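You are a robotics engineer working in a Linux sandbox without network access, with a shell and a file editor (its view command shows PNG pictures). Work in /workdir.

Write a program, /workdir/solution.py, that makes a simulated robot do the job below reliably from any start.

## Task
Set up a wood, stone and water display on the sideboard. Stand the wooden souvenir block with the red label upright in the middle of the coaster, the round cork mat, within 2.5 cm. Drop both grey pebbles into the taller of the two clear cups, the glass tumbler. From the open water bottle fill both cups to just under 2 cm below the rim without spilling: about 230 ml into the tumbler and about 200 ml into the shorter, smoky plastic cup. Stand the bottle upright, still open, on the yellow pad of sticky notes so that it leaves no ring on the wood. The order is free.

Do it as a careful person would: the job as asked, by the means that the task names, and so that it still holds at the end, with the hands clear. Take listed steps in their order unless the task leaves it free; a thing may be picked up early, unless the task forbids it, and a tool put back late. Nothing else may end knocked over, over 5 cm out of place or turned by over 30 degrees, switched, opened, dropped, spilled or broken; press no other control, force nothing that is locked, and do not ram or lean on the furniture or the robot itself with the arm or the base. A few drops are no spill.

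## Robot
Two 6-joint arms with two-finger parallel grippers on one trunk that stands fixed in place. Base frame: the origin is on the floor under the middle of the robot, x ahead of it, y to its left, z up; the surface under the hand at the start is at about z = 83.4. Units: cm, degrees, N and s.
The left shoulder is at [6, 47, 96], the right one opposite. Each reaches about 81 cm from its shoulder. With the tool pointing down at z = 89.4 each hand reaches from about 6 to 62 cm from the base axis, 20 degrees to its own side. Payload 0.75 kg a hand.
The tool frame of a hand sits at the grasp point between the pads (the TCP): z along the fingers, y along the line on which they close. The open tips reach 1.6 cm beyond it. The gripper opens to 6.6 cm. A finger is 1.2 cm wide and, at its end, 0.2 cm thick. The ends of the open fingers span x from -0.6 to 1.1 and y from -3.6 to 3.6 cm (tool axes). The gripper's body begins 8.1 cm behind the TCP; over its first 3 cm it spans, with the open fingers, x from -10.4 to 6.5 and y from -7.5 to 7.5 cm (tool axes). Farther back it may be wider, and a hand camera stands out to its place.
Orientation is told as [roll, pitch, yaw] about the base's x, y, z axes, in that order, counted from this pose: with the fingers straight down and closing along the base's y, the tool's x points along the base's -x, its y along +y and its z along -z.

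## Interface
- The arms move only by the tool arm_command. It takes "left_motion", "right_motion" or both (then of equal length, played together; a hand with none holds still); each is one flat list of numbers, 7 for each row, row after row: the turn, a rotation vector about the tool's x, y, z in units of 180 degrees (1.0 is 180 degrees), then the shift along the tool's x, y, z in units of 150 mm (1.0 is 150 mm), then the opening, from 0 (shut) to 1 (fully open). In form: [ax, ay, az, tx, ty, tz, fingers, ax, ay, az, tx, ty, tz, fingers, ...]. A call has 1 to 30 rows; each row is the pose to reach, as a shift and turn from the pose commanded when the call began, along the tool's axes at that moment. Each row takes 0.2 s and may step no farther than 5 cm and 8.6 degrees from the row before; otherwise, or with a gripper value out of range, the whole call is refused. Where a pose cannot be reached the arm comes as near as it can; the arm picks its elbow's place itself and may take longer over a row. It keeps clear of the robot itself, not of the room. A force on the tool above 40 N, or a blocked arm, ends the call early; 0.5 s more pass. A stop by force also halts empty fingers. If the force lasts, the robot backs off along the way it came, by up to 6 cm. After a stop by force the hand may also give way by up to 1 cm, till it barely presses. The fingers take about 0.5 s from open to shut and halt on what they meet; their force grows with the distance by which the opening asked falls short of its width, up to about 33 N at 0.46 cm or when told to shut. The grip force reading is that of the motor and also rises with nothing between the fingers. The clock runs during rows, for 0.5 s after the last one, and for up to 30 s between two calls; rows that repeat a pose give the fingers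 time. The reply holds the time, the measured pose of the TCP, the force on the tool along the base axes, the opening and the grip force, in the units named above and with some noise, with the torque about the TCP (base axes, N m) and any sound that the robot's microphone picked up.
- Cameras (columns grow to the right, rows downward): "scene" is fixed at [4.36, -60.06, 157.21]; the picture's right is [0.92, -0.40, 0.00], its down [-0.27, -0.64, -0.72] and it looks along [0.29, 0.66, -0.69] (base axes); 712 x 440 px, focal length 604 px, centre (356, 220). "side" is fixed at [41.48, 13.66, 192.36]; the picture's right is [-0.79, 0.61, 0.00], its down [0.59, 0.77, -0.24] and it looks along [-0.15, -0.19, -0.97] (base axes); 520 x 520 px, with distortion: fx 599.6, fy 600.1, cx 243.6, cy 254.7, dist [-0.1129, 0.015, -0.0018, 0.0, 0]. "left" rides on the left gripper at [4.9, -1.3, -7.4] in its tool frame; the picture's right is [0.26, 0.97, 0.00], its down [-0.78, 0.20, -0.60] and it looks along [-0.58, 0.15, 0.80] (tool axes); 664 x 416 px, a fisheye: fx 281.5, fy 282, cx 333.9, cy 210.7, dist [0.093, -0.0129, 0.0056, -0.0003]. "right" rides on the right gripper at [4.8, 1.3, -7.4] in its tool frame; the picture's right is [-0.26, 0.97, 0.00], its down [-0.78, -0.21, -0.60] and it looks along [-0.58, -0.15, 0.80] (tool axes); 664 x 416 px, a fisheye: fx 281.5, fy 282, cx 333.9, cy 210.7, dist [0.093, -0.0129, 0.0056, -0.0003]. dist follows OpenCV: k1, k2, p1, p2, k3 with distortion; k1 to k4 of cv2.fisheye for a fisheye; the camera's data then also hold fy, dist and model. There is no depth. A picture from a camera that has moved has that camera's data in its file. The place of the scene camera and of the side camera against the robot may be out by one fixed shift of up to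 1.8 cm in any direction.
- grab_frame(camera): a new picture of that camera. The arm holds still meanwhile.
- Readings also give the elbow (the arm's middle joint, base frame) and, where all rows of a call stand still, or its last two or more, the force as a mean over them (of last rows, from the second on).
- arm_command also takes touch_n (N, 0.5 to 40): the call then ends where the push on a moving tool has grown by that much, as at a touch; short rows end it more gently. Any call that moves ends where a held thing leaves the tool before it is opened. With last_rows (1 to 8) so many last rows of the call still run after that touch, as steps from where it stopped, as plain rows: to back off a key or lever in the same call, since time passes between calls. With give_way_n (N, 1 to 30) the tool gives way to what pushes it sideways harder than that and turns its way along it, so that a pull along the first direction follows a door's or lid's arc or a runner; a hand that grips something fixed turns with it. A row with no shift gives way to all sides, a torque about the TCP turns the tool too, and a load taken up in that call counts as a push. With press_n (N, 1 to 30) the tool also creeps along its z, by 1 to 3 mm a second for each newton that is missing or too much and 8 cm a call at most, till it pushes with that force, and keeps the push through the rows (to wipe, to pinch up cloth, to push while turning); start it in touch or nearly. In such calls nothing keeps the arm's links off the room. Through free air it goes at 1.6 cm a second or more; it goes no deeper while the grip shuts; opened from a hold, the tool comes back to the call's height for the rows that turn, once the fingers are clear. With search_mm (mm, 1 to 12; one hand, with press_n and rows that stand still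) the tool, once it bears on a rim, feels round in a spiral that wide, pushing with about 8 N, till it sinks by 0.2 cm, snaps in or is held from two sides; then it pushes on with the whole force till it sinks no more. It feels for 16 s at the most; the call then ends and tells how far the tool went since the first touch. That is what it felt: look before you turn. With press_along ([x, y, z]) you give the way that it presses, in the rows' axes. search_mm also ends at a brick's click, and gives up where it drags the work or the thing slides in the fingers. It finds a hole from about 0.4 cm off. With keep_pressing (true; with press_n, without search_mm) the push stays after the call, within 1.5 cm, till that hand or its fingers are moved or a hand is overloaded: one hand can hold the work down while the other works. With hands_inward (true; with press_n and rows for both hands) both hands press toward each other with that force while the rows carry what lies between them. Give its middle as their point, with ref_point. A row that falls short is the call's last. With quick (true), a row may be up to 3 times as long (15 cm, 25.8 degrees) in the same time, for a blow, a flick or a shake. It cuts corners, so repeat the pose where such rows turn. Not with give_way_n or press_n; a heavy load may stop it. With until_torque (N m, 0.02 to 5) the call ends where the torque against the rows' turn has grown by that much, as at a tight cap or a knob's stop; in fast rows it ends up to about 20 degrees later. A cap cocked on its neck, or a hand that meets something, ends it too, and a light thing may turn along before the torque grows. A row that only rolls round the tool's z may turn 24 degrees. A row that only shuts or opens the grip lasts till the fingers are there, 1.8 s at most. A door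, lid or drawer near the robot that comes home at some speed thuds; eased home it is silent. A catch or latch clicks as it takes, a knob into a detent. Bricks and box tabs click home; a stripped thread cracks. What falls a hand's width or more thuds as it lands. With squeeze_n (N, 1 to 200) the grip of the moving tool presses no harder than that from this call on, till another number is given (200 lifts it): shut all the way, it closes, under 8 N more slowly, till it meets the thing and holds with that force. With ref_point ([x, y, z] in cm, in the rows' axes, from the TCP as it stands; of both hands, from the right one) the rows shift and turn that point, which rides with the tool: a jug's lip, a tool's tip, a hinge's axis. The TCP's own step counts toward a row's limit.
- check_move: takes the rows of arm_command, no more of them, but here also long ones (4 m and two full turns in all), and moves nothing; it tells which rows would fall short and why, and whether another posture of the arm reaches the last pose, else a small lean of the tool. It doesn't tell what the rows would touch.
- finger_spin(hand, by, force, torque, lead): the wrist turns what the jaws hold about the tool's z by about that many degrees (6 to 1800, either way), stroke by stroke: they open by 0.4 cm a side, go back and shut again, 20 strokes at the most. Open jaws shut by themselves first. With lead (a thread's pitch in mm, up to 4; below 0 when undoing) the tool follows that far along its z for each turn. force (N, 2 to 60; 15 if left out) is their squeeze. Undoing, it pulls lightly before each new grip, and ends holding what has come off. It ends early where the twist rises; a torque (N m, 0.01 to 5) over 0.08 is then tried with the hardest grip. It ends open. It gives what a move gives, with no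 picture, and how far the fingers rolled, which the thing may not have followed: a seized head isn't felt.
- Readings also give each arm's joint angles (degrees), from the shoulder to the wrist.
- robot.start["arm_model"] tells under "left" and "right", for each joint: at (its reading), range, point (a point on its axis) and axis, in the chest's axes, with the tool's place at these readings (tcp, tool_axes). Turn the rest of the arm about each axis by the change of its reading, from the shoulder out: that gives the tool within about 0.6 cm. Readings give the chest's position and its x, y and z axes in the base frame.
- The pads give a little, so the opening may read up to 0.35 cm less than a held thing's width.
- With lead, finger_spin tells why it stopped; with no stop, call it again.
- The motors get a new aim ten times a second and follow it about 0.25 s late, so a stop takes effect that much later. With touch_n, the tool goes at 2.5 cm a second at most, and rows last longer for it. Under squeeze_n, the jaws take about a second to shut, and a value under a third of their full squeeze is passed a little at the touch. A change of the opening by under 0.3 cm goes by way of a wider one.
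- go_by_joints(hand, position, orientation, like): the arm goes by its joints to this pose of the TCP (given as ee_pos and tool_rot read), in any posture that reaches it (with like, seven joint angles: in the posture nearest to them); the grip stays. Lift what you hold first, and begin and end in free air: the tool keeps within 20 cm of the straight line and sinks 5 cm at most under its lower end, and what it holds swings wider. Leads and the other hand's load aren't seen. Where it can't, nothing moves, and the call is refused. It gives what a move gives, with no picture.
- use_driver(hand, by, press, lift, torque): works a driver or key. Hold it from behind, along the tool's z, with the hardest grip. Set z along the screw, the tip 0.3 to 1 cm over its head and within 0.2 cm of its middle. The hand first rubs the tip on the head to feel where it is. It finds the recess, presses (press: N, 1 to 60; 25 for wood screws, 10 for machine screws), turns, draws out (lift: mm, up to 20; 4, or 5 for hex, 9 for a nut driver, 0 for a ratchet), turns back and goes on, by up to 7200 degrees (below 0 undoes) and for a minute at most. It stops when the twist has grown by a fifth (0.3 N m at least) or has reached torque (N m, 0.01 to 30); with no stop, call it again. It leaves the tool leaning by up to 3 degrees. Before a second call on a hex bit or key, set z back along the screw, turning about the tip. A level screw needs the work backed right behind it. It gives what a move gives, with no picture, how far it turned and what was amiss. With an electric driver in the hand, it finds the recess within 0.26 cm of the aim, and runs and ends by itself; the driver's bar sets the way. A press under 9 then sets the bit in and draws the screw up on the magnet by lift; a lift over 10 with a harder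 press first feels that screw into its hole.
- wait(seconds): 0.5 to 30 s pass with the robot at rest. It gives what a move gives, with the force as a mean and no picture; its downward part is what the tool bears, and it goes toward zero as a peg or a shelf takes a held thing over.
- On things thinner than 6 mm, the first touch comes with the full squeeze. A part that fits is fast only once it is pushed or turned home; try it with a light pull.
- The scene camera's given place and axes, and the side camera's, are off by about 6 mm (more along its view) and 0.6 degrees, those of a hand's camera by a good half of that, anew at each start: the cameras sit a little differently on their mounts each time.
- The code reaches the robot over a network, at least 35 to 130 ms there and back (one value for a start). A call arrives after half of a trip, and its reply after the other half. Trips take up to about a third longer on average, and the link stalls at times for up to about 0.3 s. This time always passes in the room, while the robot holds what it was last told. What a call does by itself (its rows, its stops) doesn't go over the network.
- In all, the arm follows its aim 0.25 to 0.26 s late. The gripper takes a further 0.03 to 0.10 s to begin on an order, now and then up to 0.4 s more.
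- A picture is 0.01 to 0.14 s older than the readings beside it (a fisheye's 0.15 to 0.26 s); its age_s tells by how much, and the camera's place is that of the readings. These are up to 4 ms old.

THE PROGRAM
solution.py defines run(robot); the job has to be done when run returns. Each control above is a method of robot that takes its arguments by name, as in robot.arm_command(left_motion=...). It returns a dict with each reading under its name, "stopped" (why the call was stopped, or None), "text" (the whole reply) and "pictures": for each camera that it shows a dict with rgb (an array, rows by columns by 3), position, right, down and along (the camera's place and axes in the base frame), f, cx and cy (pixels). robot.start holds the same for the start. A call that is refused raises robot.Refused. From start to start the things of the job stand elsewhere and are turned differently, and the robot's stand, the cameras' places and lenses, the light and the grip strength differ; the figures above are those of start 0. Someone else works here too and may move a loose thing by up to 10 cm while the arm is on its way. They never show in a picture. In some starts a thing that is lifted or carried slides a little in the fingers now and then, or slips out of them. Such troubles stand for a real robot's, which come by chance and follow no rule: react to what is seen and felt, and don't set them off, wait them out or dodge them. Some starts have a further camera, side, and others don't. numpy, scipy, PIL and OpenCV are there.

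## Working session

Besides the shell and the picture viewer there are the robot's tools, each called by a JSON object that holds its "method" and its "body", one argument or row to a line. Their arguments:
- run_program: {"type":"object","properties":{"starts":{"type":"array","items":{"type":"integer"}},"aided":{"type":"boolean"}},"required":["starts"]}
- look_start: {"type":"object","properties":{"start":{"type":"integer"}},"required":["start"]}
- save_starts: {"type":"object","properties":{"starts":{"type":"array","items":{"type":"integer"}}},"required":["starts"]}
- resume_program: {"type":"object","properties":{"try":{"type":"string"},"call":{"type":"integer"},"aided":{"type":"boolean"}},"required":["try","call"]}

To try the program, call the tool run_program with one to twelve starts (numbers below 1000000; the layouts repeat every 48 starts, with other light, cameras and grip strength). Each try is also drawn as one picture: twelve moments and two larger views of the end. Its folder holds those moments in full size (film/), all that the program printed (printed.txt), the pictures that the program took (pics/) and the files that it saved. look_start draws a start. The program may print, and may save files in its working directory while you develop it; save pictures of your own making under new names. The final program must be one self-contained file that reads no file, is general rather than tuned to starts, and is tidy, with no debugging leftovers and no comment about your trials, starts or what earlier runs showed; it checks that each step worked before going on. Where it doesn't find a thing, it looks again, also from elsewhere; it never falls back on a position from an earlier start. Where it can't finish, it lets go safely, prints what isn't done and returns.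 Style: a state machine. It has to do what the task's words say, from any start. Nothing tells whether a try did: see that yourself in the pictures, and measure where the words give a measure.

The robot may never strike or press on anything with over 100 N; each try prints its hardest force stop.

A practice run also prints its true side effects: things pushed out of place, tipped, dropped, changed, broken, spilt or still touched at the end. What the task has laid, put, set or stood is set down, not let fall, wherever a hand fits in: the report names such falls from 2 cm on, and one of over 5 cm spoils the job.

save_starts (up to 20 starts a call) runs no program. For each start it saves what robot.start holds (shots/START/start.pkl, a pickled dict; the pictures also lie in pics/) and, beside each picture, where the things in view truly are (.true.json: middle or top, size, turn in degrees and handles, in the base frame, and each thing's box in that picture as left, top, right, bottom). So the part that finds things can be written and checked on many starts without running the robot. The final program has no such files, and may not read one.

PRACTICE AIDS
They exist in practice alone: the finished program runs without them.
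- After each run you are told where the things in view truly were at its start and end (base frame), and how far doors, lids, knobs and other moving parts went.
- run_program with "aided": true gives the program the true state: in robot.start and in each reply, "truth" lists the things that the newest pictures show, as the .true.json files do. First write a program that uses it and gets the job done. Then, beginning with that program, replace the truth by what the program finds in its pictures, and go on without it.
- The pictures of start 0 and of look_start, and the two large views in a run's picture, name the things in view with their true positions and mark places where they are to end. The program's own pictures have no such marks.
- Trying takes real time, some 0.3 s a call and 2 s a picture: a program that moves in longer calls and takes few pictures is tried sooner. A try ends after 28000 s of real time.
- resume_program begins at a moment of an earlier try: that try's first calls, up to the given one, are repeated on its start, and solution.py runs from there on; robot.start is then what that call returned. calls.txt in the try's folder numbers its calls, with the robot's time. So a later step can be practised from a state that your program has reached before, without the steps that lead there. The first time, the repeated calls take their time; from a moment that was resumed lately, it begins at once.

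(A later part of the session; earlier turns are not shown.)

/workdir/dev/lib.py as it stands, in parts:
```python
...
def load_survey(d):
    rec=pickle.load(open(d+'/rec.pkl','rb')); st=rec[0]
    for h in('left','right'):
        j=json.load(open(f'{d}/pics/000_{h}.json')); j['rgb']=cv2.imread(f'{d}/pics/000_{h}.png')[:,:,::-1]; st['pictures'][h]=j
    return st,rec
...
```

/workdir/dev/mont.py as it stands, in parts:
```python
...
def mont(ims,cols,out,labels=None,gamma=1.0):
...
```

View /workdir/v/a.png

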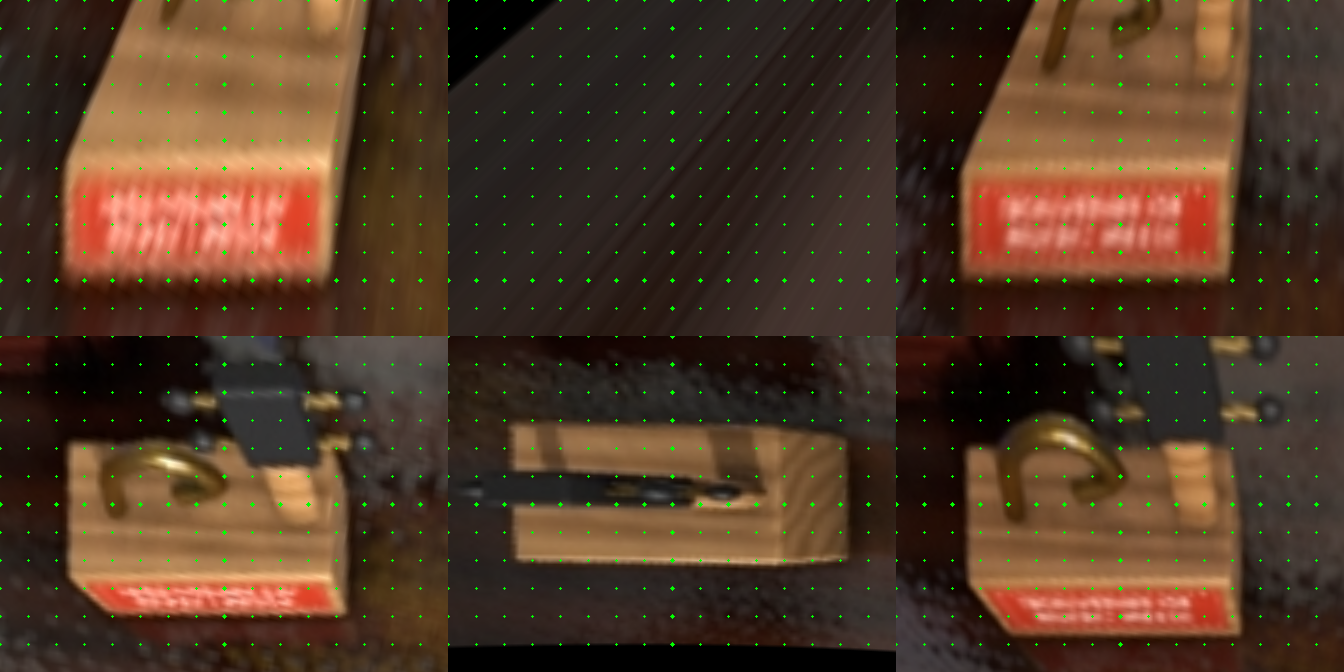

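```bash
cd /workdir && ls -la . dev src runs
```

```text
.:
total 48
drwxr-xr-x  9 agent agent 4096 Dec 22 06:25 .
drwxr-xr-x 22 root  root  4096 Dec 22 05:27 ..
drwxr-xr-x  2 agent agent 4096 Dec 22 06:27 dev
drwxr-xr-x  2 agent agent 4096 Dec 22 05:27 pics
drwxr-xr-x  9 agent agent 4096 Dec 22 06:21 runs
drwxr-xr-x 62 agent agent 4096 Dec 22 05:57 shots
-rw-r--r--  1 agent agent 5281 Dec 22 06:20 solution.py
drwxr-xr-x  2 agent agent 4096 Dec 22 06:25 src
drwxr-xr-x  3 agent agent 4096 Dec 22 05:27 start0
drwxr-xr-x  2 agent agent 4096 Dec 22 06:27 v

dev:
total 80
drwxr-xr-x 2 agent agent 4096 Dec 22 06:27 .
drwxr-xr-x 9 agent agent 4096 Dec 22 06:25 ..
-rw-r--r-- 1 agent agent 4344 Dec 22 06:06 base.py
-rw-r--r-- 1 agent agent 1816 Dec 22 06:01 cam.py
-rw-r--r-- 1 agent agent 1529 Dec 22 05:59 e1.py
-rw-r--r-- 1 agent agent 1100 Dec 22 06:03 e2.py
-rw-r--r-- 1 agent agent 2213 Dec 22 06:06 e3.py
-rw-r--r-- 1 agent agent  937 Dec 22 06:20 e4.py
-rw-r--r-- 1 agent agent 3462 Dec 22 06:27 gt.py
-rw-r--r-- 1 agent agent 1264 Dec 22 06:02 kin.py
-rw-r--r-- 1 agent agent  965 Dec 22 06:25 lib.py
-rw-r--r-- 1 agent agent  769 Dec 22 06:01 mont.py
-rw-r--r-- 1 agent agent 1997 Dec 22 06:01 t1.py
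-rw-r--r-- 1 agent agent  868 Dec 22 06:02 t2.py
-rw-r--r-- 1 agent agent 2010 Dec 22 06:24 t3.py
-rw-r--r-- 1 agent agent 1092 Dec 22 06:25 t4.py
-rw-r--r-- 1 agent agent  858 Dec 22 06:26 t5.py
-rw-r--r-- 1 agent agent  667 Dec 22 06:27 t6.py
-rw-r--r-- 1 agent agent  452 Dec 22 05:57 tl.py

runs:
total 36
drwxr-xr-x 9 agent agent 4096 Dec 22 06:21 .
drwxr-xr-x 9 agent agent 4096 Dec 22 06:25 ..
drwxr-xr-x 4 agent agent 4096 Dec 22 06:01 004_start2
drwxr-xr-x 4 agent agent 4096 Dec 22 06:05 005_start2
drwxr-xr-x 4 agent agent 4096 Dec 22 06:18 006_start2
drwxr-xr-x 4 agent agent 4096 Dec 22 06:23 007_start100
drwxr-xr-x 4 agent agent 4096 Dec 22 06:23 007_start101
drwxr-xr-x 4 agent agent 4096 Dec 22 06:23 007_start102
drwxr-xr-x 4 agent agent 4096 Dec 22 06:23 007_start103

src:
total 24
drwxr-xr-x 2 agent agent 4096 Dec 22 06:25 .
drwxr-xr-x 9 agent agent 4096 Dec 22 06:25 ..
-rw-r--r-- 1 agent agent 2400 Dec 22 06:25 00_head.py
-rw-r--r-- 1 agent agent 8907 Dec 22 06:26 10_view.py
```

```bash
cd /workdir && cat src/00_head.py src/10_view.py
```

```text
"""Set up the wood, stone and water display on the sideboard.

All lengths are in cm and all places in the robot's base frame.
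"""
import copy

import cv2
import numpy as np
from scipy.optimize import least_squares, minimize
from scipy.spatial.transform import Rotation

TABLE = 83.4
UP = np.array([0.0, 0.0, 1.0])
TOOL_DOWN = np.diag([-1.0, 1.0, -1.0])
FULL_OPENING = 6.6


# ---------------------------------------------------------------- geometry

def unit(v):
    v = np.asarray(v, float)
    return v / (np.linalg.norm(v, axis=-1, keepdims=True) + 1e-12)


def turn(rotvec):
    """Rotation matrices of rotation vectors (radians)."""
    return Rotation.from_rotvec(np.array(rotvec, float)).as_matrix()


def turn_of(matrix):
    """Rotation vectors (radians) of rotation matrices."""
    return Rotation.from_matrix(matrix).as_rotvec()


def heading_vector(degrees):
    return np.array([np.cos(np.radians(degrees)), np.sin(np.radians(degrees)), 0.0])


def heading_of(v):
    return float(np.degrees(np.arctan2(v[1], v[0])))


def tool_axes(heading, dip, roll=0.0):
    """Axes of a tool that points to a heading, dips below the level and is rolled about itself."""
    return Rotation.from_euler("ZYZ", [heading, 90.0 + dip, roll], degrees=True).as_matrix()


def on_table(xy, height=0.0):
    return np.array([xy[0], xy[1], TABLE + height])


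def flat_distance(a, b):
    return float(np.hypot(a[0] - b[0], a[1] - b[1]))


def polyline(corners, spacing, closed=False):
    """Points and tangents along the straight pieces between corners."""
    corners = np.asarray(corners, float)
    if closed:
        corners = np.vstack([corners, corners[:1]])
    points, tangents = [], []
    for a, b in zip(corners[:-1], corners[1:]):
        count = max(2, int(round(np.linalg.norm(b - a) / spacing)))
        points.append(a + (b - a) * ((np.arange(count) + 0.5) / count)[:, None])
        tangents.append(np.tile(unit(b - a), (count, 1)))
    return np.vstack(points), np.vstack(tangents)


def circle(radius, height, count):
    """Points and tangents of a level circle round the z axis."""
    a = (np.arange(count) + 0.5) * 2 * np.pi / count
    return (np.c_[radius * np.cos(a), radius * np.sin(a), np.full(count, float(height))],
            np.c_[-np.sin(a), np.cos(a), np.zeros(count)])


def joined(*parts):
    return tuple(np.concatenate(column, axis=-2) for column in zip(*parts))


# ---------------------------------------------------------------- pictures

def sample(image, uv):
    """Bilinear samples of an image at pixels of any array shape; zero outside."""
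    flat = np.asarray(uv, np.float32).reshape(-1, 2)
    count = len(flat)
    flat = np.concatenate([flat, np.zeros((-count % 1024, 2), np.float32)]).reshape(-1, 1024, 2)
    out = cv2.remap(image, flat, None, cv2.INTER_LINEAR)
    return out.reshape((-1,) + image.shape[2:])[:count].reshape(np.shape(uv)[:-1] + image.shape[2:])


class Camera:
    """A hand's fisheye camera at a place, with its axes as the columns of a matrix."""

    def __init__(self, picture):
        self.place = np.array(picture["position"], float)
        self.axes = turn(turn_of(np.array([picture[k] for k in ("right", "down", "along")], float).T))
        self.focal = np.array([picture["f"], picture.get("fy", picture["f"])], float)
        self.centre = np.array([picture["cx"], picture["cy"]], float)
        self.dist = [float(k) for k in picture["dist"][:4]]
        self.size = picture["rgb"].shape[:2]

    def posed(self, place, axes):
        other = copy.copy(self)
        other.place, other.axes = place, axes
        return other

    def _stretch(self, angle):
        k, a2 = self.dist, angle * angle
        return 1 + a2 * (k[0] + a2 * (k[1] + a2 * (k[2] + a2 * k[3])))

    def pixels(self, points):
        local = (np.asarray(points) - self.place) @ self.axes
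        radius = np.hypot(local[..., 0], local[..., 1]) + 1e-9
        angle = np.minimum(np.arctan2(radius, local[..., 2]), 1.6)
        return local[..., :2] * (angle * self._stretch(angle) / radius)[..., None] * self.focal + self.centre

    def rays(self, uv):
        m = (np.asarray(uv, float) - self.centre) / self.focal
        radius = np.hypot(m[..., 0], m[..., 1]) + 1e-9
        angle = radius
        for _ in range(8):
            angle = radius / self._stretch(angle)
        return np.concatenate([m * (np.sin(angle) / radius)[..., None], np.cos(angle)[..., None]], -1) @ self.axes.T

    def ground(self, uv, height=0.0):
        """Where pixels meet the level plane at a height over the sideboard."""
        ray = self.rays(uv)
        return self.place + ray * ((TABLE + height - self.place[2]) / np.minimum(ray[..., 2], -1e-3))[..., None]

    def outline(self, points, tangents):
        """Pixels and picture normals of points on curves."""
        uv = self.pixels(points)
        along = unit(self.pixels(points + 0.05 * tangents) - uv)
        return uv, np.stack([-along[..., 1], along[..., 0]], -1)


def gradients(rgb, blur):
    """Colour gradients of the picture's logarithm, which hardly depend on the light."""
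    log = cv2.GaussianBlur(np.log(rgb.astype(np.float32) + 14.0), (0, 0), blur)
    grey = log.mean(2, keepdims=True)
    log = grey + 0.6 * (log - grey)
    return cv2.Scharr(log, -1, 1, 0, scale=1 / 32), cv2.Scharr(log, -1, 0, 1, scale=1 / 32)


def edge_tensor(rgb, blur=0.7):
    gx, gy = gradients(rgb, blur)
    return np.dstack([(gx * gx).mean(2), (gx * gy).mean(2), (gy * gy).mean(2)])


def edge_strength(tensor, uv, normals):
    """How fast the picture changes along the normals."""
    t = sample(tensor, uv)
    nx, ny = normals[..., 0], normals[..., 1]
    return np.sqrt(np.maximum(t[..., 0] * nx * nx + 2 * t[..., 1] * nx * ny + t[..., 2] * ny * ny, 0))


def edge_field(tensor, spread, floor):
    """The edges' directions as doubled-angle vectors of length up to one."""
    t = cv2.GaussianBlur(tensor, (0, 0), spread)
    energy = t[..., 0] + t[..., 2] + floor ** 2
    return np.dstack([(t[..., 0] - t[..., 2]) / energy, 2 * t[..., 1] / energy])


def edge_agreement(field, uv, normals):
    """From -1 to 1: how well the picture's edges run along an outline. Texture gives about 0."""
    f = sample(field, uv)
    nx, ny = normals[..., 0], normals[..., 1]
    return f[..., 0] * (nx * nx - ny * ny) + f[..., 1] * 2 * nx * ny


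def grid(*axes):
    return np.stack(np.meshgrid(*axes, indexing="ij"), -1).reshape(-1, len(axes))


def span(reach, step):
    count = int(round(reach / step))
    return np.arange(-count, count + 1) * step


# A finger's corners in tool axes; y counts from its pad.
FINGER_EDGES = (
    [(2.14, 2.04, -3.64), (0.82, 0.15, 1.92)],
    [(0.82, 0.0, 1.92), (0.17, -0.1, 1.39), (-2.44, 0.61, -5.05)],
    [(-1.6, 0.66, -5.33), (0.41, 0.06, -0.21), (1.15, 0.5, -4.2), (1.9, 0.64, -4.95)],
    [(1.8, 0.64, -5.42), (-1.6, 0.66, -5.33)],
)
FINGER_SOLIDS = (
    [(0.82, 0.0, 1.92), (0.82, 0.2, 1.92), (0.17, -0.1, 1.39), (2.14, 2.04, -3.64), (1.83, 0.62, -3.49),
     (-2.44, 0.61, -5.05), (-2.4, 0.61, -5.6), (-2.4, 2.4, -5.6)],
    [(x, y, z) for y in (0.62, 2.5) for x, z in
     ((1.9, -3.55), (2.5, -4.1), (2.72, -4.8), (2.55, -5.4), (2.0, -5.75), (-1.7, -5.75))],
    [(x, y, z) for y in (0.62, 2.5) for x in (-1.7, 2.0) for z in (-5.7, -8.0)],
)


def at_opening(points, side, opening):
    return (np.asarray(points, float) + [-0.05, opening / 2, -0.22]) * [1, side, 1]


def finger_mask(mount, opening, margin):
    """Where a hand's camera sees past its own fingers and inside the lens's circle."""
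    mask = np.zeros(mount.size, np.uint8)
    cv2.circle(mask, tuple(int(c) for c in mount.centre), 338, 1, -1)
    for side in (-1, 1):
        for solid in FINGER_SOLIDS:
            corners = at_opening(solid, side, opening)
            share = np.linspace(0, 1, 7)[:, None, None, None]
            chords = (corners[:, None] * share + corners[None] * (1 - share)).reshape(-1, 3)
            cv2.fillConvexPoly(mask, cv2.convexHull(np.round(mount.pixels(chords)).astype(np.int32)), 0)
    mask[:2] = mask[-2:] = mask[:, :2] = mask[:, -2:] = 0
    return cv2.erode(mask, cv2.getStructuringElement(cv2.MORPH_ELLIPSE, (2 * margin + 1,) * 2))


def calibrate_mount(mount, pictures):
    """The camera's true place on the hand, from where it shows the open fingers."""
    tensor = np.mean([edge_tensor(rgb) for rgb in pictures], 0)
    points, tangents = joined(*[polyline(at_opening(edge, side, FULL_OPENING), 0.25)
                                for edge in FINGER_EDGES for side in (-1, 1)])
    field = np.mean([edge_field(edge_tensor(rgb), 2.5, 0.02) for rgb in pictures], 0)
    shifts = grid(*[span(0.72, 0.08)] * 3)
    _, normals = mount.outline(points, tangents)
    best = shifts[np.argmax(edge_agreement(field, mount.pixels(points - shifts[:, None]), normals).mean(1))]
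    for step in (0.03, 0.01):
        shifts = best + grid(*[span(4 * step, step)] * 3)
        strength = edge_strength(tensor, mount.pixels(points - shifts[:, None]), normals)
        best = shifts[np.argmax(np.sqrt(strength).mean(1))]
    return mount.posed(mount.place + best, mount.axes)


def straight_lines(camera, rgb, mask):
    """End rays and lengths in pixels of the straight edges in a picture."""
    grey = cv2.GaussianBlur(np.log(rgb.astype(np.float32).mean(2) + 14.0), (0, 0), 0.6)
    grey = np.clip((grey - np.log(14.0)) * 86, 0, 255).astype(np.uint8)
    found = cv2.createLineSegmentDetector(cv2.LSD_REFINE_STD, 0.8, 0.6, 1.0).detect(grey)[0]
    ends = np.zeros((0, 2, 2)) if found is None else found.reshape(-1, 2, 2).astype(float)
    share = np.linspace(0, 1, 7)[:, None]
    free = sample(mask.astype(np.float32), ends[:, :1] * share + ends[:, 1:] * (1 - share)).min(1) > 0.5
    length = np.linalg.norm(ends[:, 0] - ends[:, 1], axis=1)
    keep = free & (length > 12)
    return camera.rays(ends[keep]), length[keep]


def room_alignment(rays, length, expected, doubt):
    """The small turn that makes a picture's straight edges run along the room's axes, and its weight matrix."""
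    normal = unit(np.cross(rays[:, 0], rays[:, 1]))
    middle = unit(rays.sum(1))
    lever = np.sqrt(np.maximum(1 - middle ** 2, 0.01))
    noise = np.hypot(0.55 / length, 0.004)[:, None] * lever + 0.001
    worth = np.minimum(length, 70.0) / 30.0

    def misfit(turns):
        return np.einsum("kij,nj->kni", turn(turns), normal)

    best = expected
    for reach, step in ((min(3 * doubt, 0.16), min(doubt / 2.5, 0.02)), (0.02, 0.005)):
        turns = best + grid(*[span(reach, step)] * 3)
        support = np.exp(-0.5 * misfit(turns) ** 2 / (noise ** 2 + (0.5 * step) ** 2)).max(2) @ worth
        best = turns[np.argmax(support - 0.5 * ((turns - expected) ** 2).sum(1) / doubt ** 2)]
    for _ in range(8):
        turned = normal @ turn(best).T
        axis = np.argmin(np.abs(turned) / noise, 1)
        rows = np.arange(len(axis))
        error = turned[rows, axis] / noise[rows, axis]
        slope = np.cross(turned, np.eye(3)[axis]) / noise[rows, axis][:, None]
        weighted = slope * np.exp(-0.5 * (error / 1.5) ** 2)[:, None]
        weight = weighted.T @ slope
        best = best - np.linalg.solve(weight + np.eye(3) / doubt ** 2,
                                      weighted.T @ error + (best - expected) / doubt ** 2)
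    return best, weight
```

```bash
cd /workdir && cat dev/base.py dev/lib.py dev/e3.py dev/e4.py dev/tl.py dev/mont.py
```

```text
import numpy as np, cv2, pickle, time
from scipy.spatial.transform import Rotation as Rot
R0=np.diag([-1.,1,-1])
def rpy2R(a): return Rot.from_euler('xyz',a,degrees=True).as_matrix()@R0
def R2rpy(R): return Rot.from_matrix(R@R0).as_euler('xyz',degrees=True)
def rv(v): return Rot.from_rotvec(v).as_matrix()
def lg(R): return Rot.from_matrix(R).as_rotvec()
def toolR(head,down,roll=0):
    "tool z at heading head, pitched down by down, rolled about z"
    return rv([0,0,np.radians(head)])@rv([0,np.radians(down-90),0])@R0@rv([0,0,np.radians(roll)])
class Arm:
    def __init__(s,robot,name,log):
        s.r=robot; s.n=name; s.log=log; s.last=robot.start
        s.p,s.R=s.meas(); s.g=1.0
    def meas(s): return np.array(s.last[s.n+'_ee_pos']),rpy2R(s.last[s.n+'_tool_rot'])
    def rows(s,poses,**kw):
        for i in range(0,len(poses),30):
            part=poses[i:i+30]; flat=[]
            for p,R,g in part:
                flat+=list(lg(s.R.T@R)/np.pi)+list(s.R.T@(p-s.p)/15)+[g]
            s.last=s.r.arm_command(**{s.n+'_motion':[float(x) for x in flat]},**kw)
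            s.log(s.last,dict(hand=s.n,cmd=part[-1],kw=kw))
            if notes(s.last): print(notes(s.last))
            if s.last['stopped'] or 'out of reach' in s.last['text']:
                print('STOP',s.last['stopped']); s.p,s.R=s.meas(); return False
            s.p,s.R,s.g=part[-1]
        return True
    def path(s,p=None,R=None,g=None,v=3.,w=6.,start=None):
        p0,Ra=start if start else (s.p,s.R)
        p=p0 if p is None else np.array(p,float); R=Ra if R is None else R; g=s.g if g is None else g
        d=lg(Ra.T@R); n=int(np.ceil(max(np.linalg.norm(p-p0)/v,np.degrees(np.linalg.norm(d))/w,1)))
        return [(p0+(p-p0)*k/n,Ra@rv(d*k/n),g) for k in range(1,n+1)]
    def move(s,p=None,R=None,g=None,v=3.,w=6.,**kw): return s.rows(s.path(p,R,g,v,w),**kw)
    def show(s,tag=''):
        p,R=s.meas(); L=s.last; n=s.n
        print(tag,'t',L['t'],'p',p,'err',np.round(p-s.p,2),'rot err',np.round(np.degrees(lg(R@s.R.T)),1),'F',L[n+'_wrist_force'],'T',L[n+'_ft_torque'],'w',L[n+'_grip_width'],L[n+'_finger_force'],'q',L[n+'_joint angles'])
class Rec:
    def __init__(s,robot): s.r=robot; s.items=[]
    def __call__(s,rep,extra=None):
        d={k:v for k,v in rep.items() if k!='pictures'}; d['extra']=extra; d['pictures']={}
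        s.items.append(d); return d
    def pic(s,cam,tag=''):
        rep=s.r.grab_frame(camera=cam); d=s(rep,dict(tag=tag,cam=cam)); d['pictures']={cam:dict(rep['pictures'][cam])}
        return rep
    def save(s): pickle.dump(s.items,open('rec.pkl','wb'))
def things(rep):
    out={}
    for t in rep['truth']:
        if 'centre' in t: out.setdefault(t['name'],[]).append(t)
    return out
LIM=np.radians([[-175,175],[-104,70],[2,178],[-175,175],[-105,126],[-175,175]])
def Rz(a): c,s=np.cos(a),np.sin(a); return np.array([[c,-s,0],[s,c,0],[0,0,1]])
def Ry(a): c,s=np.cos(a),np.sin(a); return np.array([[c,0,s],[0,1,0],[-s,0,c]])
def shoulder(h): return np.array([6.,47 if h=='left' else -47,96])
def SG(h): return np.array([-1,1,1,-1,1,-1]) if h=='left' else np.ones(6)
def fk(h,q):
    q=q*SG(h); A=Rz(q[0])@Ry(q[1]); e=shoulder(h)+A@[5.95,0,30]; A=A@Ry(q[2]); w=e+A[:,2]*30
    R=A@Rz(q[3])@Ry(q[4])@Rz(q[5]); return w+R[:,2]*19.97,R,e,w
def ik(h,p,R,flip):
    w=p-R[:,2]*19.97-shoulder(h); q1=np.arctan2(w[1],w[0]); d=np.linalg.norm(w); a=np.hypot(5.95,30); o=np.arctan2(5.95,30)
    c=(d*d-a*a-900)/(60*a)
    if abs(c)>1: return None
    b=np.arccos(c); q2=np.arctan2(np.hypot(w[0],w[1]),w[2])-np.arctan2(30*np.sin(b),a+30*c)-o; q3=b+o
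    M=(Rz(q1)@Ry(q2+q3)).T@R
    q5=flip*np.arccos(np.clip(M[2,2],-1,1)); q4=np.arctan2(flip*M[1,2],flip*M[0,2]); q6=np.arctan2(flip*M[2,1],-flip*M[2,0])
    return np.array([q1,q2,q3,q4,q5,q6])*SG(h)
def go(a,p,R,flip):
    q=np.degrees(ik(a.n,np.array(p,float),R,flip))
    a.last=a.r.go_by_joints(hand=a.n,position=[float(x) for x in p],orientation=[float(x) for x in R2rpy(R)],like=[float(x) for x in np.insert(q,2,0)])
    a.log(a.last,dict(hand=a.n,cmd=(np.array(p,float),R,a.g),kw='joints')); a.p=np.array(p,float); a.R=R
def notes(rep): return [l for l in rep['text'].split('\n') if not l.startswith(('left_','right_','chest','t:','right joints','left joints'))]
def settle(a,p,R,n=2):
    for _ in range(n):
        pm,Rm=a.meas(); a.move(a.p+(p-pm),R@Rm.T@a.R)
import sys,glob,pickle,json,os,time
sys.path.insert(0,'/workdir/dev')
exec(''.join(open(f).read() for f in sorted(glob.glob('/workdir/src/*.py'))))
from mont import mont
from tl import load
np.set_printoptions(precision=2,suppress=True,linewidth=170)
def reading_axes(a): return Rotation.from_euler('xyz',a,degrees=True).as_matrix()@TOOL_DOWN
def given_mount(st,h):
    C=Camera(st['pictures'][h]); Rt=reading_axes(st[h+'_tool_rot'])
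    return C.posed(Rt.T@(C.place-st[h+'_ee_pos']),Rt.T@C.axes)
def load_survey(d):
    rec=pickle.load(open(d+'/rec.pkl','rb')); st=rec[0]
    for h in('left','right'):
        j=json.load(open(f'{d}/pics/000_{h}.json')); j['rgb']=cv2.imread(f'{d}/pics/000_{h}.png')[:,:,::-1]; st['pictures'][h]=j
    return st,rec
def truth_of(s):
    _,th=load(s%48); return th
def draw(im,uv,col=(0,0,255),k=1):
    for u,v in np.reshape(uv,(-1,2)):
        if 0<=u*k<im.shape[1]-1 and 0<=v*k<im.shape[0]-1: im[int((v+.5)*k),int((u+.5)*k)]=col
def run(robot):
    rec=Rec(robot)
    try:
        r=Arm(robot,'right',rec); l=Arm(robot,'left',rec)
        bot=np.array([41,-31.5,83.4]); head=24.
        u=np.array([np.cos(np.radians(head)),np.sin(np.radians(head)),0]); v=np.array([-u[1],u[0],0])
        R=toolR(head,10)
        r.move([30,-40,118]); go(r,bot-u*7+[0,0,17],R,-1); r.show('pre')
        p=bot+v*.2+[0,0,16.5]; r.move(p,v=1.5); settle(r,p,R); r.show('cone'); rec.pic('right','cone')
        p=bot+v*.2+[0,0,11]; r.move(r.p-[0,0,5.5],v=.7); settle(r,p,R); r.show('down'); rep=rec.pic('right','down'); print(things(rep)['water bottle'])
        r.move(g=0.); r.show('shut'); rep=rec.pic('right','shut'); print(things(rep)['water bottle'])
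        pg,Rg=r.meas(); mouth=Rg.T@(bot+[0,0,21.3]-pg)
        r.move(r.p+[0,0,6],v=1); r.show('lift'); rep=rec.pic('right','lift'); print(things(rep)['water bottle'])
        l.move([26,25,112],toolR(-60,75)); l.move([23,3,102],toolR(-70,60)); l.show('left'); rec.pic('left','empty')
        tum=np.array([30.2,-15.6,83.4]); h2=36.
        u=np.array([np.cos(np.radians(h2)),np.sin(np.radians(h2)),0]); v=np.array([-u[1],u[0],0])
        def pose(al,back=1.0):
            a=np.radians(al); R=rv(-u*a)@Rz(np.radians(h2-head))@Rg
            lipz=max(12.2,21.3*np.cos(a)+2*np.sin(a)+3)
            m=tum-v*(back+max(0,50-al)*.15)+[0,0,lipz]+1.2*(np.array([0,0,np.sin(a)])-v*np.cos(a))
            return m-R@mouth,R
        for al in (0,20,40,50):
            p,R=pose(al); print(np.degrees(ik('right',p,R,-1))); r.move(p,R,v=1.5,w=4); r.show(al)
        settle(r,p,R)
        for al in range(52,84,2):
            pm,Rm=r.meas(); p1,R1=pose(al)
            r.move(r.p+(p1-p)+.6*(p-pm),R1@R.T@rv(.6*lg(R@Rm.T))@r.R); p,R=p1,R1
            rep=robot.wait(seconds=1.0); r.last=rep; rec(rep,dict(tag='wait')); r.show(al); print(notes(rep))
            rep=rec.pic('left',f'p{al}'); T=things(rep); print(T.get('water bottle'),T.get('tumbler'))
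            if al%6==0: rec.pic('right',f'r{al}'); rec.pic('scene',f's{al}')
        for al in (60,40):
            p,R=pose(al); r.move(p+[0,0,1.5],R,v=1.5,w=4); r.show(al)
        for c in('left','right','scene','side'): rec.pic(c,'end'+c)
    finally: rec.save()
def run(robot):
    rec=Rec(robot); t0=time.time()
    try:
        rec(robot.start,dict(tag='start'))
        r=Arm(robot,'right',rec); l=Arm(robot,'left',rec)
        l.move([24,40,119],toolR(0,85))
        for i,(x,y,z,h,d) in enumerate([(28,-46,116,0,85),(28,-30,116,0,85),(28,-14,116,0,85),(26,0,116,0,85),(38,-12,115,0,100),(40,-26,115,0,100),(40,-42,115,0,100),(24,-38,108,20,70),(22,-22,106,20,70)]):
            r.move([x,y,z],toolR(h,d),v=4); rec.pic('right',f'r{i}')
        r.move([26,-30,116],toolR(0,85),g=0,v=4); rec.pic('right','rshut'); r.move([24,-46,118],g=1,v=4)
        for i,(x,y,z,h,d) in enumerate([(26,30,116,0,85),(26,14,116,0,85),(28,-2,116,0,85),(24,-6,110,-35,70),(20,8,106,-10,65)]):
            l.move([x,y,z],toolR(h,d),v=4); rec.pic('left',f'l{i}')
        l.move([24,40,119],toolR(0,85),v=4)
        rec.pic('scene','scene'); rec.pic('side','side')
        print(time.time()-t0)
    finally: rec.save()
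import pickle, json, glob, os, numpy as np
def load(s):
    st=pickle.load(open(f'/workdir/shots/{s}/start.pkl','rb'))
    th={}
    for f in sorted(glob.glob(f'/workdir/shots/{s}/pics/*.true.json')):
        for t in json.load(open(f))['things']:
            n=t['name']
            if 'centre' not in t: continue
            if n=='pebble':
                th.setdefault('pebbles',{})[tuple(t['centre'])]=t
            else: th[n]=t
    return st,th
import sys,cv2,numpy as np
def mont(ims,cols,out,labels=None,gamma=1.0):
    h=max(i.shape[0] for i in ims); w=max(i.shape[1] for i in ims)
    rows=(len(ims)+cols-1)//cols
    M=np.zeros((rows*h,cols*w,3),np.uint8)
    for k,i in enumerate(ims):
        if i.ndim==2: i=cv2.cvtColor(i,cv2.COLOR_GRAY2BGR)
        if gamma!=1: i=(255*(i/255.)**gamma).astype(np.uint8)
        i=np.ascontiguousarray(i).copy()
        if labels: cv2.putText(i,str(labels[k]),(3,14),0,.45,(0,255,255),1)
        M[k//cols*h:k//cols*h+i.shape[0],k%cols*w:k%cols*w+i.shape[1]]=i
    cv2.imwrite(out,M)
if __name__=='__main__':
    out,cols,g=sys.argv[1],int(sys.argv[2]),float(sys.argv[3])
    fs=sys.argv[4:]
    mont([cv2.imread(f) for f in fs],cols,out,[f.split('/')[-1] for f in fs],g)
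```

```bash
cd /workdir && cat dev/gt.py dev/cam.py dev/t6.py; ls runs/007_start100 runs/007_start100/pics
```

```text
from lib import *
def sides(eye,xy,prof,sp=.7):
    "silhouette lines of an upright body of revolution"
    d=eye[:2]-xy; D=np.linalg.norm(d); u=np.r_[d/D,0]; v=np.cross(UP,u); out=[]
    for (h0,r0),(h1,r1) in zip(prof[:-1],prof[1:]):
        c=(r0+(r1-r0)/(h1-h0)*(eye[2]-TABLE-h0))/D
        if abs(c)>.9: continue
        for s in(-1,1):
            n=u*c+v*s*np.sqrt(1-c*c); out.append(polyline([on_table(xy,h0)+n*r0,on_table(xy,h1)+n*r1],sp))
    return out
def at(m,xy): return m[0]+on_table(xy),m[1]
BLK=dict(y0=-3.1,y1=5.9,h=4.5,w=2.5)
def gt_model(th,eye,block=True):
    M=[]; c=lambda n:np.array(th[n]['centre'][:2])
    if 'coaster' in th: M.append(at(circle(5,.5,40),c('coaster')))
    if 'lid' in th: M.append(at(circle(1.6,1.,16),c('lid')))
    y=th['sticky notes']['yaw']; M.append(polyline([on_table(c('sticky notes'),1)+heading_vector(y+45+90*k)*3.8*2**.5 for k in range(4)],.8,True))
    M.append(at(circle(3.85,9.2,40),c('tumbler'))); M.append(at(circle(3.7,7.5,30),c('clear pen cup')))
    M+=sides(eye,c('clear pen cup'),[(0.3,3.1),(7.5,3.7)])
    M+=sides(eye,c('water bottle'),[(1,3.15),(13.3,3.15),(19.3,1.25)]); M.append(at(circle(1.55,19.9,16),c('water bottle')))
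    for k,t in th['pebbles'].items(): M.append(at(circle(1.1,.7,12),np.array(k[:2])))
    if block:
        b=on_table(c('wooden souvenir block')); B=BLK
        M.append(polyline([b+[sx*B['w'],yy,B['h']] for sx,yy in((-1,B['y0']),(1,B['y0']),(1,B['y1']),(-1,B['y1']))],.7,True))
    return joined(*M)
def gt_fit(C,rgb,mask,th,tcp,w0,block=True):
    P,T=gt_model(th,C.place,block); ten=edge_tensor(rgb); mk=mask.astype(np.float32)[...,None]
    def cam(x): R=turn(x[:3]); return C.posed(tcp+R@(C.place-tcp)+x[3:],R@C.axes)
    f=edge_field(ten,3,.012)*mk; W=w0+grid(*[span(.08,.016)]*3); R=turn(W)
    uv,n=cam(np.r_[w0,0,0,0]).outline(P,T)
    sc=edge_agreement(f,C.pixels(np.einsum('kji,nj->kni',R,P-tcp)+tcp),n).mean(1)
    x=np.r_[W[np.argmax(sc)],0,0,0]
    for reach in(6,4,3,2,2):
        uv,n=cam(x).outline(P,T); o=span(reach,.25)
        s=edge_strength(ten*mk,uv[:,None]+n[:,None]*o[:,None],n[:,None])*np.exp(-.5*(o/reach)**2)
        k=s.argmax(1); tg=uv+n*o[k,None]; w=np.minimum(s.max(1)/.04,1)*(k>0)*(k<len(o)-1)
        r=least_squares(lambda x:np.r_[((cam(x).pixels(P)-tg)*n).sum(1)*w,x[3:]/.5],x,loss='cauchy',f_scale=1.); x=r.x
    J=r.jac; return cam(x),x,np.sqrt(np.diag(np.linalg.inv(J.T@J+1e-6*np.eye(6)))),sc.max(),(P,T)
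if __name__=='__main__':
  out={}
  for s in (100,101,102,103):
    st,rec=load_survey(f'runs/007_start{s}'); th=truth_of(s)
    for t in st['truth']:
        if t['name']=='coaster': th['coaster']=dict(centre=t.get('top',t.get('centre')))
    for h in('right','left'):
        m=given_mount(st,h); Ps=[r for r in rec[1:] if h in r['pictures'] and r['extra']['tag']!='rshut']
        c=calibrate_mount(m,[r['pictures'][h]['rgb'] for r in Ps[:2]]); mask=finger_mask(c,6.6,4)
        for r in Ps:
            C=Camera(r['pictures'][h]); rgb=r['pictures'][h]['rgb']; Rt=C.axes@m.axes.T; tcp=C.place-Rt@m.place; C.place=tcp+Rt@c.place
            w,W=room_alignment(*straight_lines(C,rgb,mask),np.zeros(3),.05)
            G,x,sd,sc,_=gt_fit(C,rgb,mask,th,tcp,w,len(sys.argv)>1); out[s,r['extra']['tag']]=(G,rgb,th,mask)
            if h=='right' or s==102: print(s,r['extra']['tag'],'rot',np.degrees(x[:3]),'shift',x[3:],'sd',np.degrees(sd[:3]),'manh-gt',np.degrees(w-x[:3]),'%.2f'%sc)
  pickle.dump(out,open('v/gt.pkl','wb'))
import numpy as np, cv2
from scipy.spatial.transform import Rotation as Rot
class Cam:
    def __init__(s,pic):
        s.pos=np.array(pic['position'],float)
        M=np.array([pic['right'],pic['down'],pic['along']],float).T
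        u,_,v=np.linalg.svd(M); s.R=u@v
        s.f=np.array([pic['f'],pic.get('fy',pic['f'])]); s.c=np.array([pic['cx'],pic['cy']])
        s.model=pic.get('model'); s.d=np.array(pic.get('dist',np.zeros(5)),float); s.rgb=pic.get('rgb')
    def moved(s,x):
        import copy
        c=copy.copy(s); c.R=Rot.from_rotvec(x[:3]).as_matrix()@s.R; c.pos=s.pos+x[3:6]; return c
    def px(s,P): return s.lens((np.asarray(P,float)-s.pos)@s.R)
    def lens(s,Q):
        if s.model=='fisheye':
            r=np.hypot(Q[...,0],Q[...,1])+1e-9; t=np.arctan2(r,Q[...,2]); t2=t*t; d=s.d
            td=t*(1+t2*(d[0]+t2*(d[1]+t2*(d[2]+t2*d[3]))))
            return Q[...,:2]*(td/r)[...,None]*s.f+s.c
        z=np.maximum(Q[...,2],1e-3); x=Q[...,0]/z; y=Q[...,1]/z; d=s.d; r2=np.minimum(x*x+y*y,1.5)
        k=1+r2*(d[0]+r2*(d[1]+r2*d[4]))
        return np.stack([x*k+2*d[2]*x*y+d[3]*(r2+2*x*x),y*k+d[2]*(r2+2*y*y)+2*d[3]*x*y],-1)*s.f+s.c
    def ray(s,uv):
        m=(np.asarray(uv,float)-s.c)/s.f; d=s.d
        if s.model=='fisheye':
            td=np.hypot(m[...,0],m[...,1])+1e-9; t=td.copy()
            for _ in range(12):
                t2=t*t; t=0.5*t+0.5*td/(1+t2*(d[0]+t2*(d[1]+t2*(d[2]+t2*d[3]))))
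            Q=np.concatenate([m*(np.sin(t)/td)[...,None],np.cos(t)[...,None]],-1)
        else:
            Q=np.concatenate([m,np.ones_like(m[...,:1])],-1)
            for _ in range(8): Q[...,:2]+=m-(s.lens(Q)-s.c)/s.f
            Q/=np.linalg.norm(Q,axis=-1,keepdims=True)
        return Q@s.R.T
    def hit(s,uv,z):
        r=s.ray(uv); return s.pos+r*((z-s.pos[2])/r[...,2])[...,None]
from gt import *
out=pickle.load(open('v/gt.pkl','rb')); ims=[]
for key in((102,'r3'),(102,'r5'),(102,'l3')):
    G,rgb,th,mask=out[key]; b=on_table(th['wooden souvenir block']['centre'])
    for plane in 'ft':
        a,z=np.meshgrid(np.arange(8,-8,-1/28),np.arange(10,-2,-1/28))
        P=b+np.stack([0*a-2.5,a,z],-1) if plane=='f' else b+np.stack([z-4,a,0*a+4.5],-1)
        im=sample(rgb[:,:,::-1].copy(),G.pixels(P)).copy()
        for i in range(0,im.shape[0],28):
            for j in range(0,im.shape[1],28): cv2.circle(im,(j,i),2 if (i==(280 if plane=='f' else 168) or j==224) else 1,(0,255,0),-1)
        ims.append(im)
mont(ims[::2]+ims[1::2],3,'v/a.png')
runs/007_start100:
calls.txt
film
film.png
pics
printed.txt
rec.pkl
solution.py

runs/007_start100/pics:
000_left.json
000_left.png
000_right.json
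000_right.png
000_scene.json
000_scene.png
000_side.json
000_side.png
003_right.json
003_right.png
005_right.json
005_right.png
008_right.json
008_right.png
010_right.json
010_right.png
012_right.json
012_right.png
014_right.json
014_right.png
017_right.json
017_right.png
019_right.json
019_right.png
021_right.json
021_right.png
024_right.json
024_right.png
027_left.json
027_left.png
029_left.json
029_left.png
032_left.json
032_left.png
034_left.json
034_left.png
036_left.json
036_left.png
039_scene.json
039_scene.png
040_side.json
040_side.png
```

```bash
cd /workdir && rm -f v/a.png && cat > dev/t7.py <<'E'
exec(open('/workdir/dev/lib.py').read())
st,rec=load_survey('runs/007_start100')
ims=[];lab=[]
for r in rec:
    e=r.get('extra') or {}
    if e.get('tag') in ('r0','r1','r2','r3','r5','r8','l0','l1','l2'):
        ims.append(r['pictures'][e['cam']]['rgb'][:,:,::-1]); lab.append(e['tag'])
mont(ims,3,'v/a.png',lab,0.6)
E
python dev/t7.py
```

```text
(no output)
```

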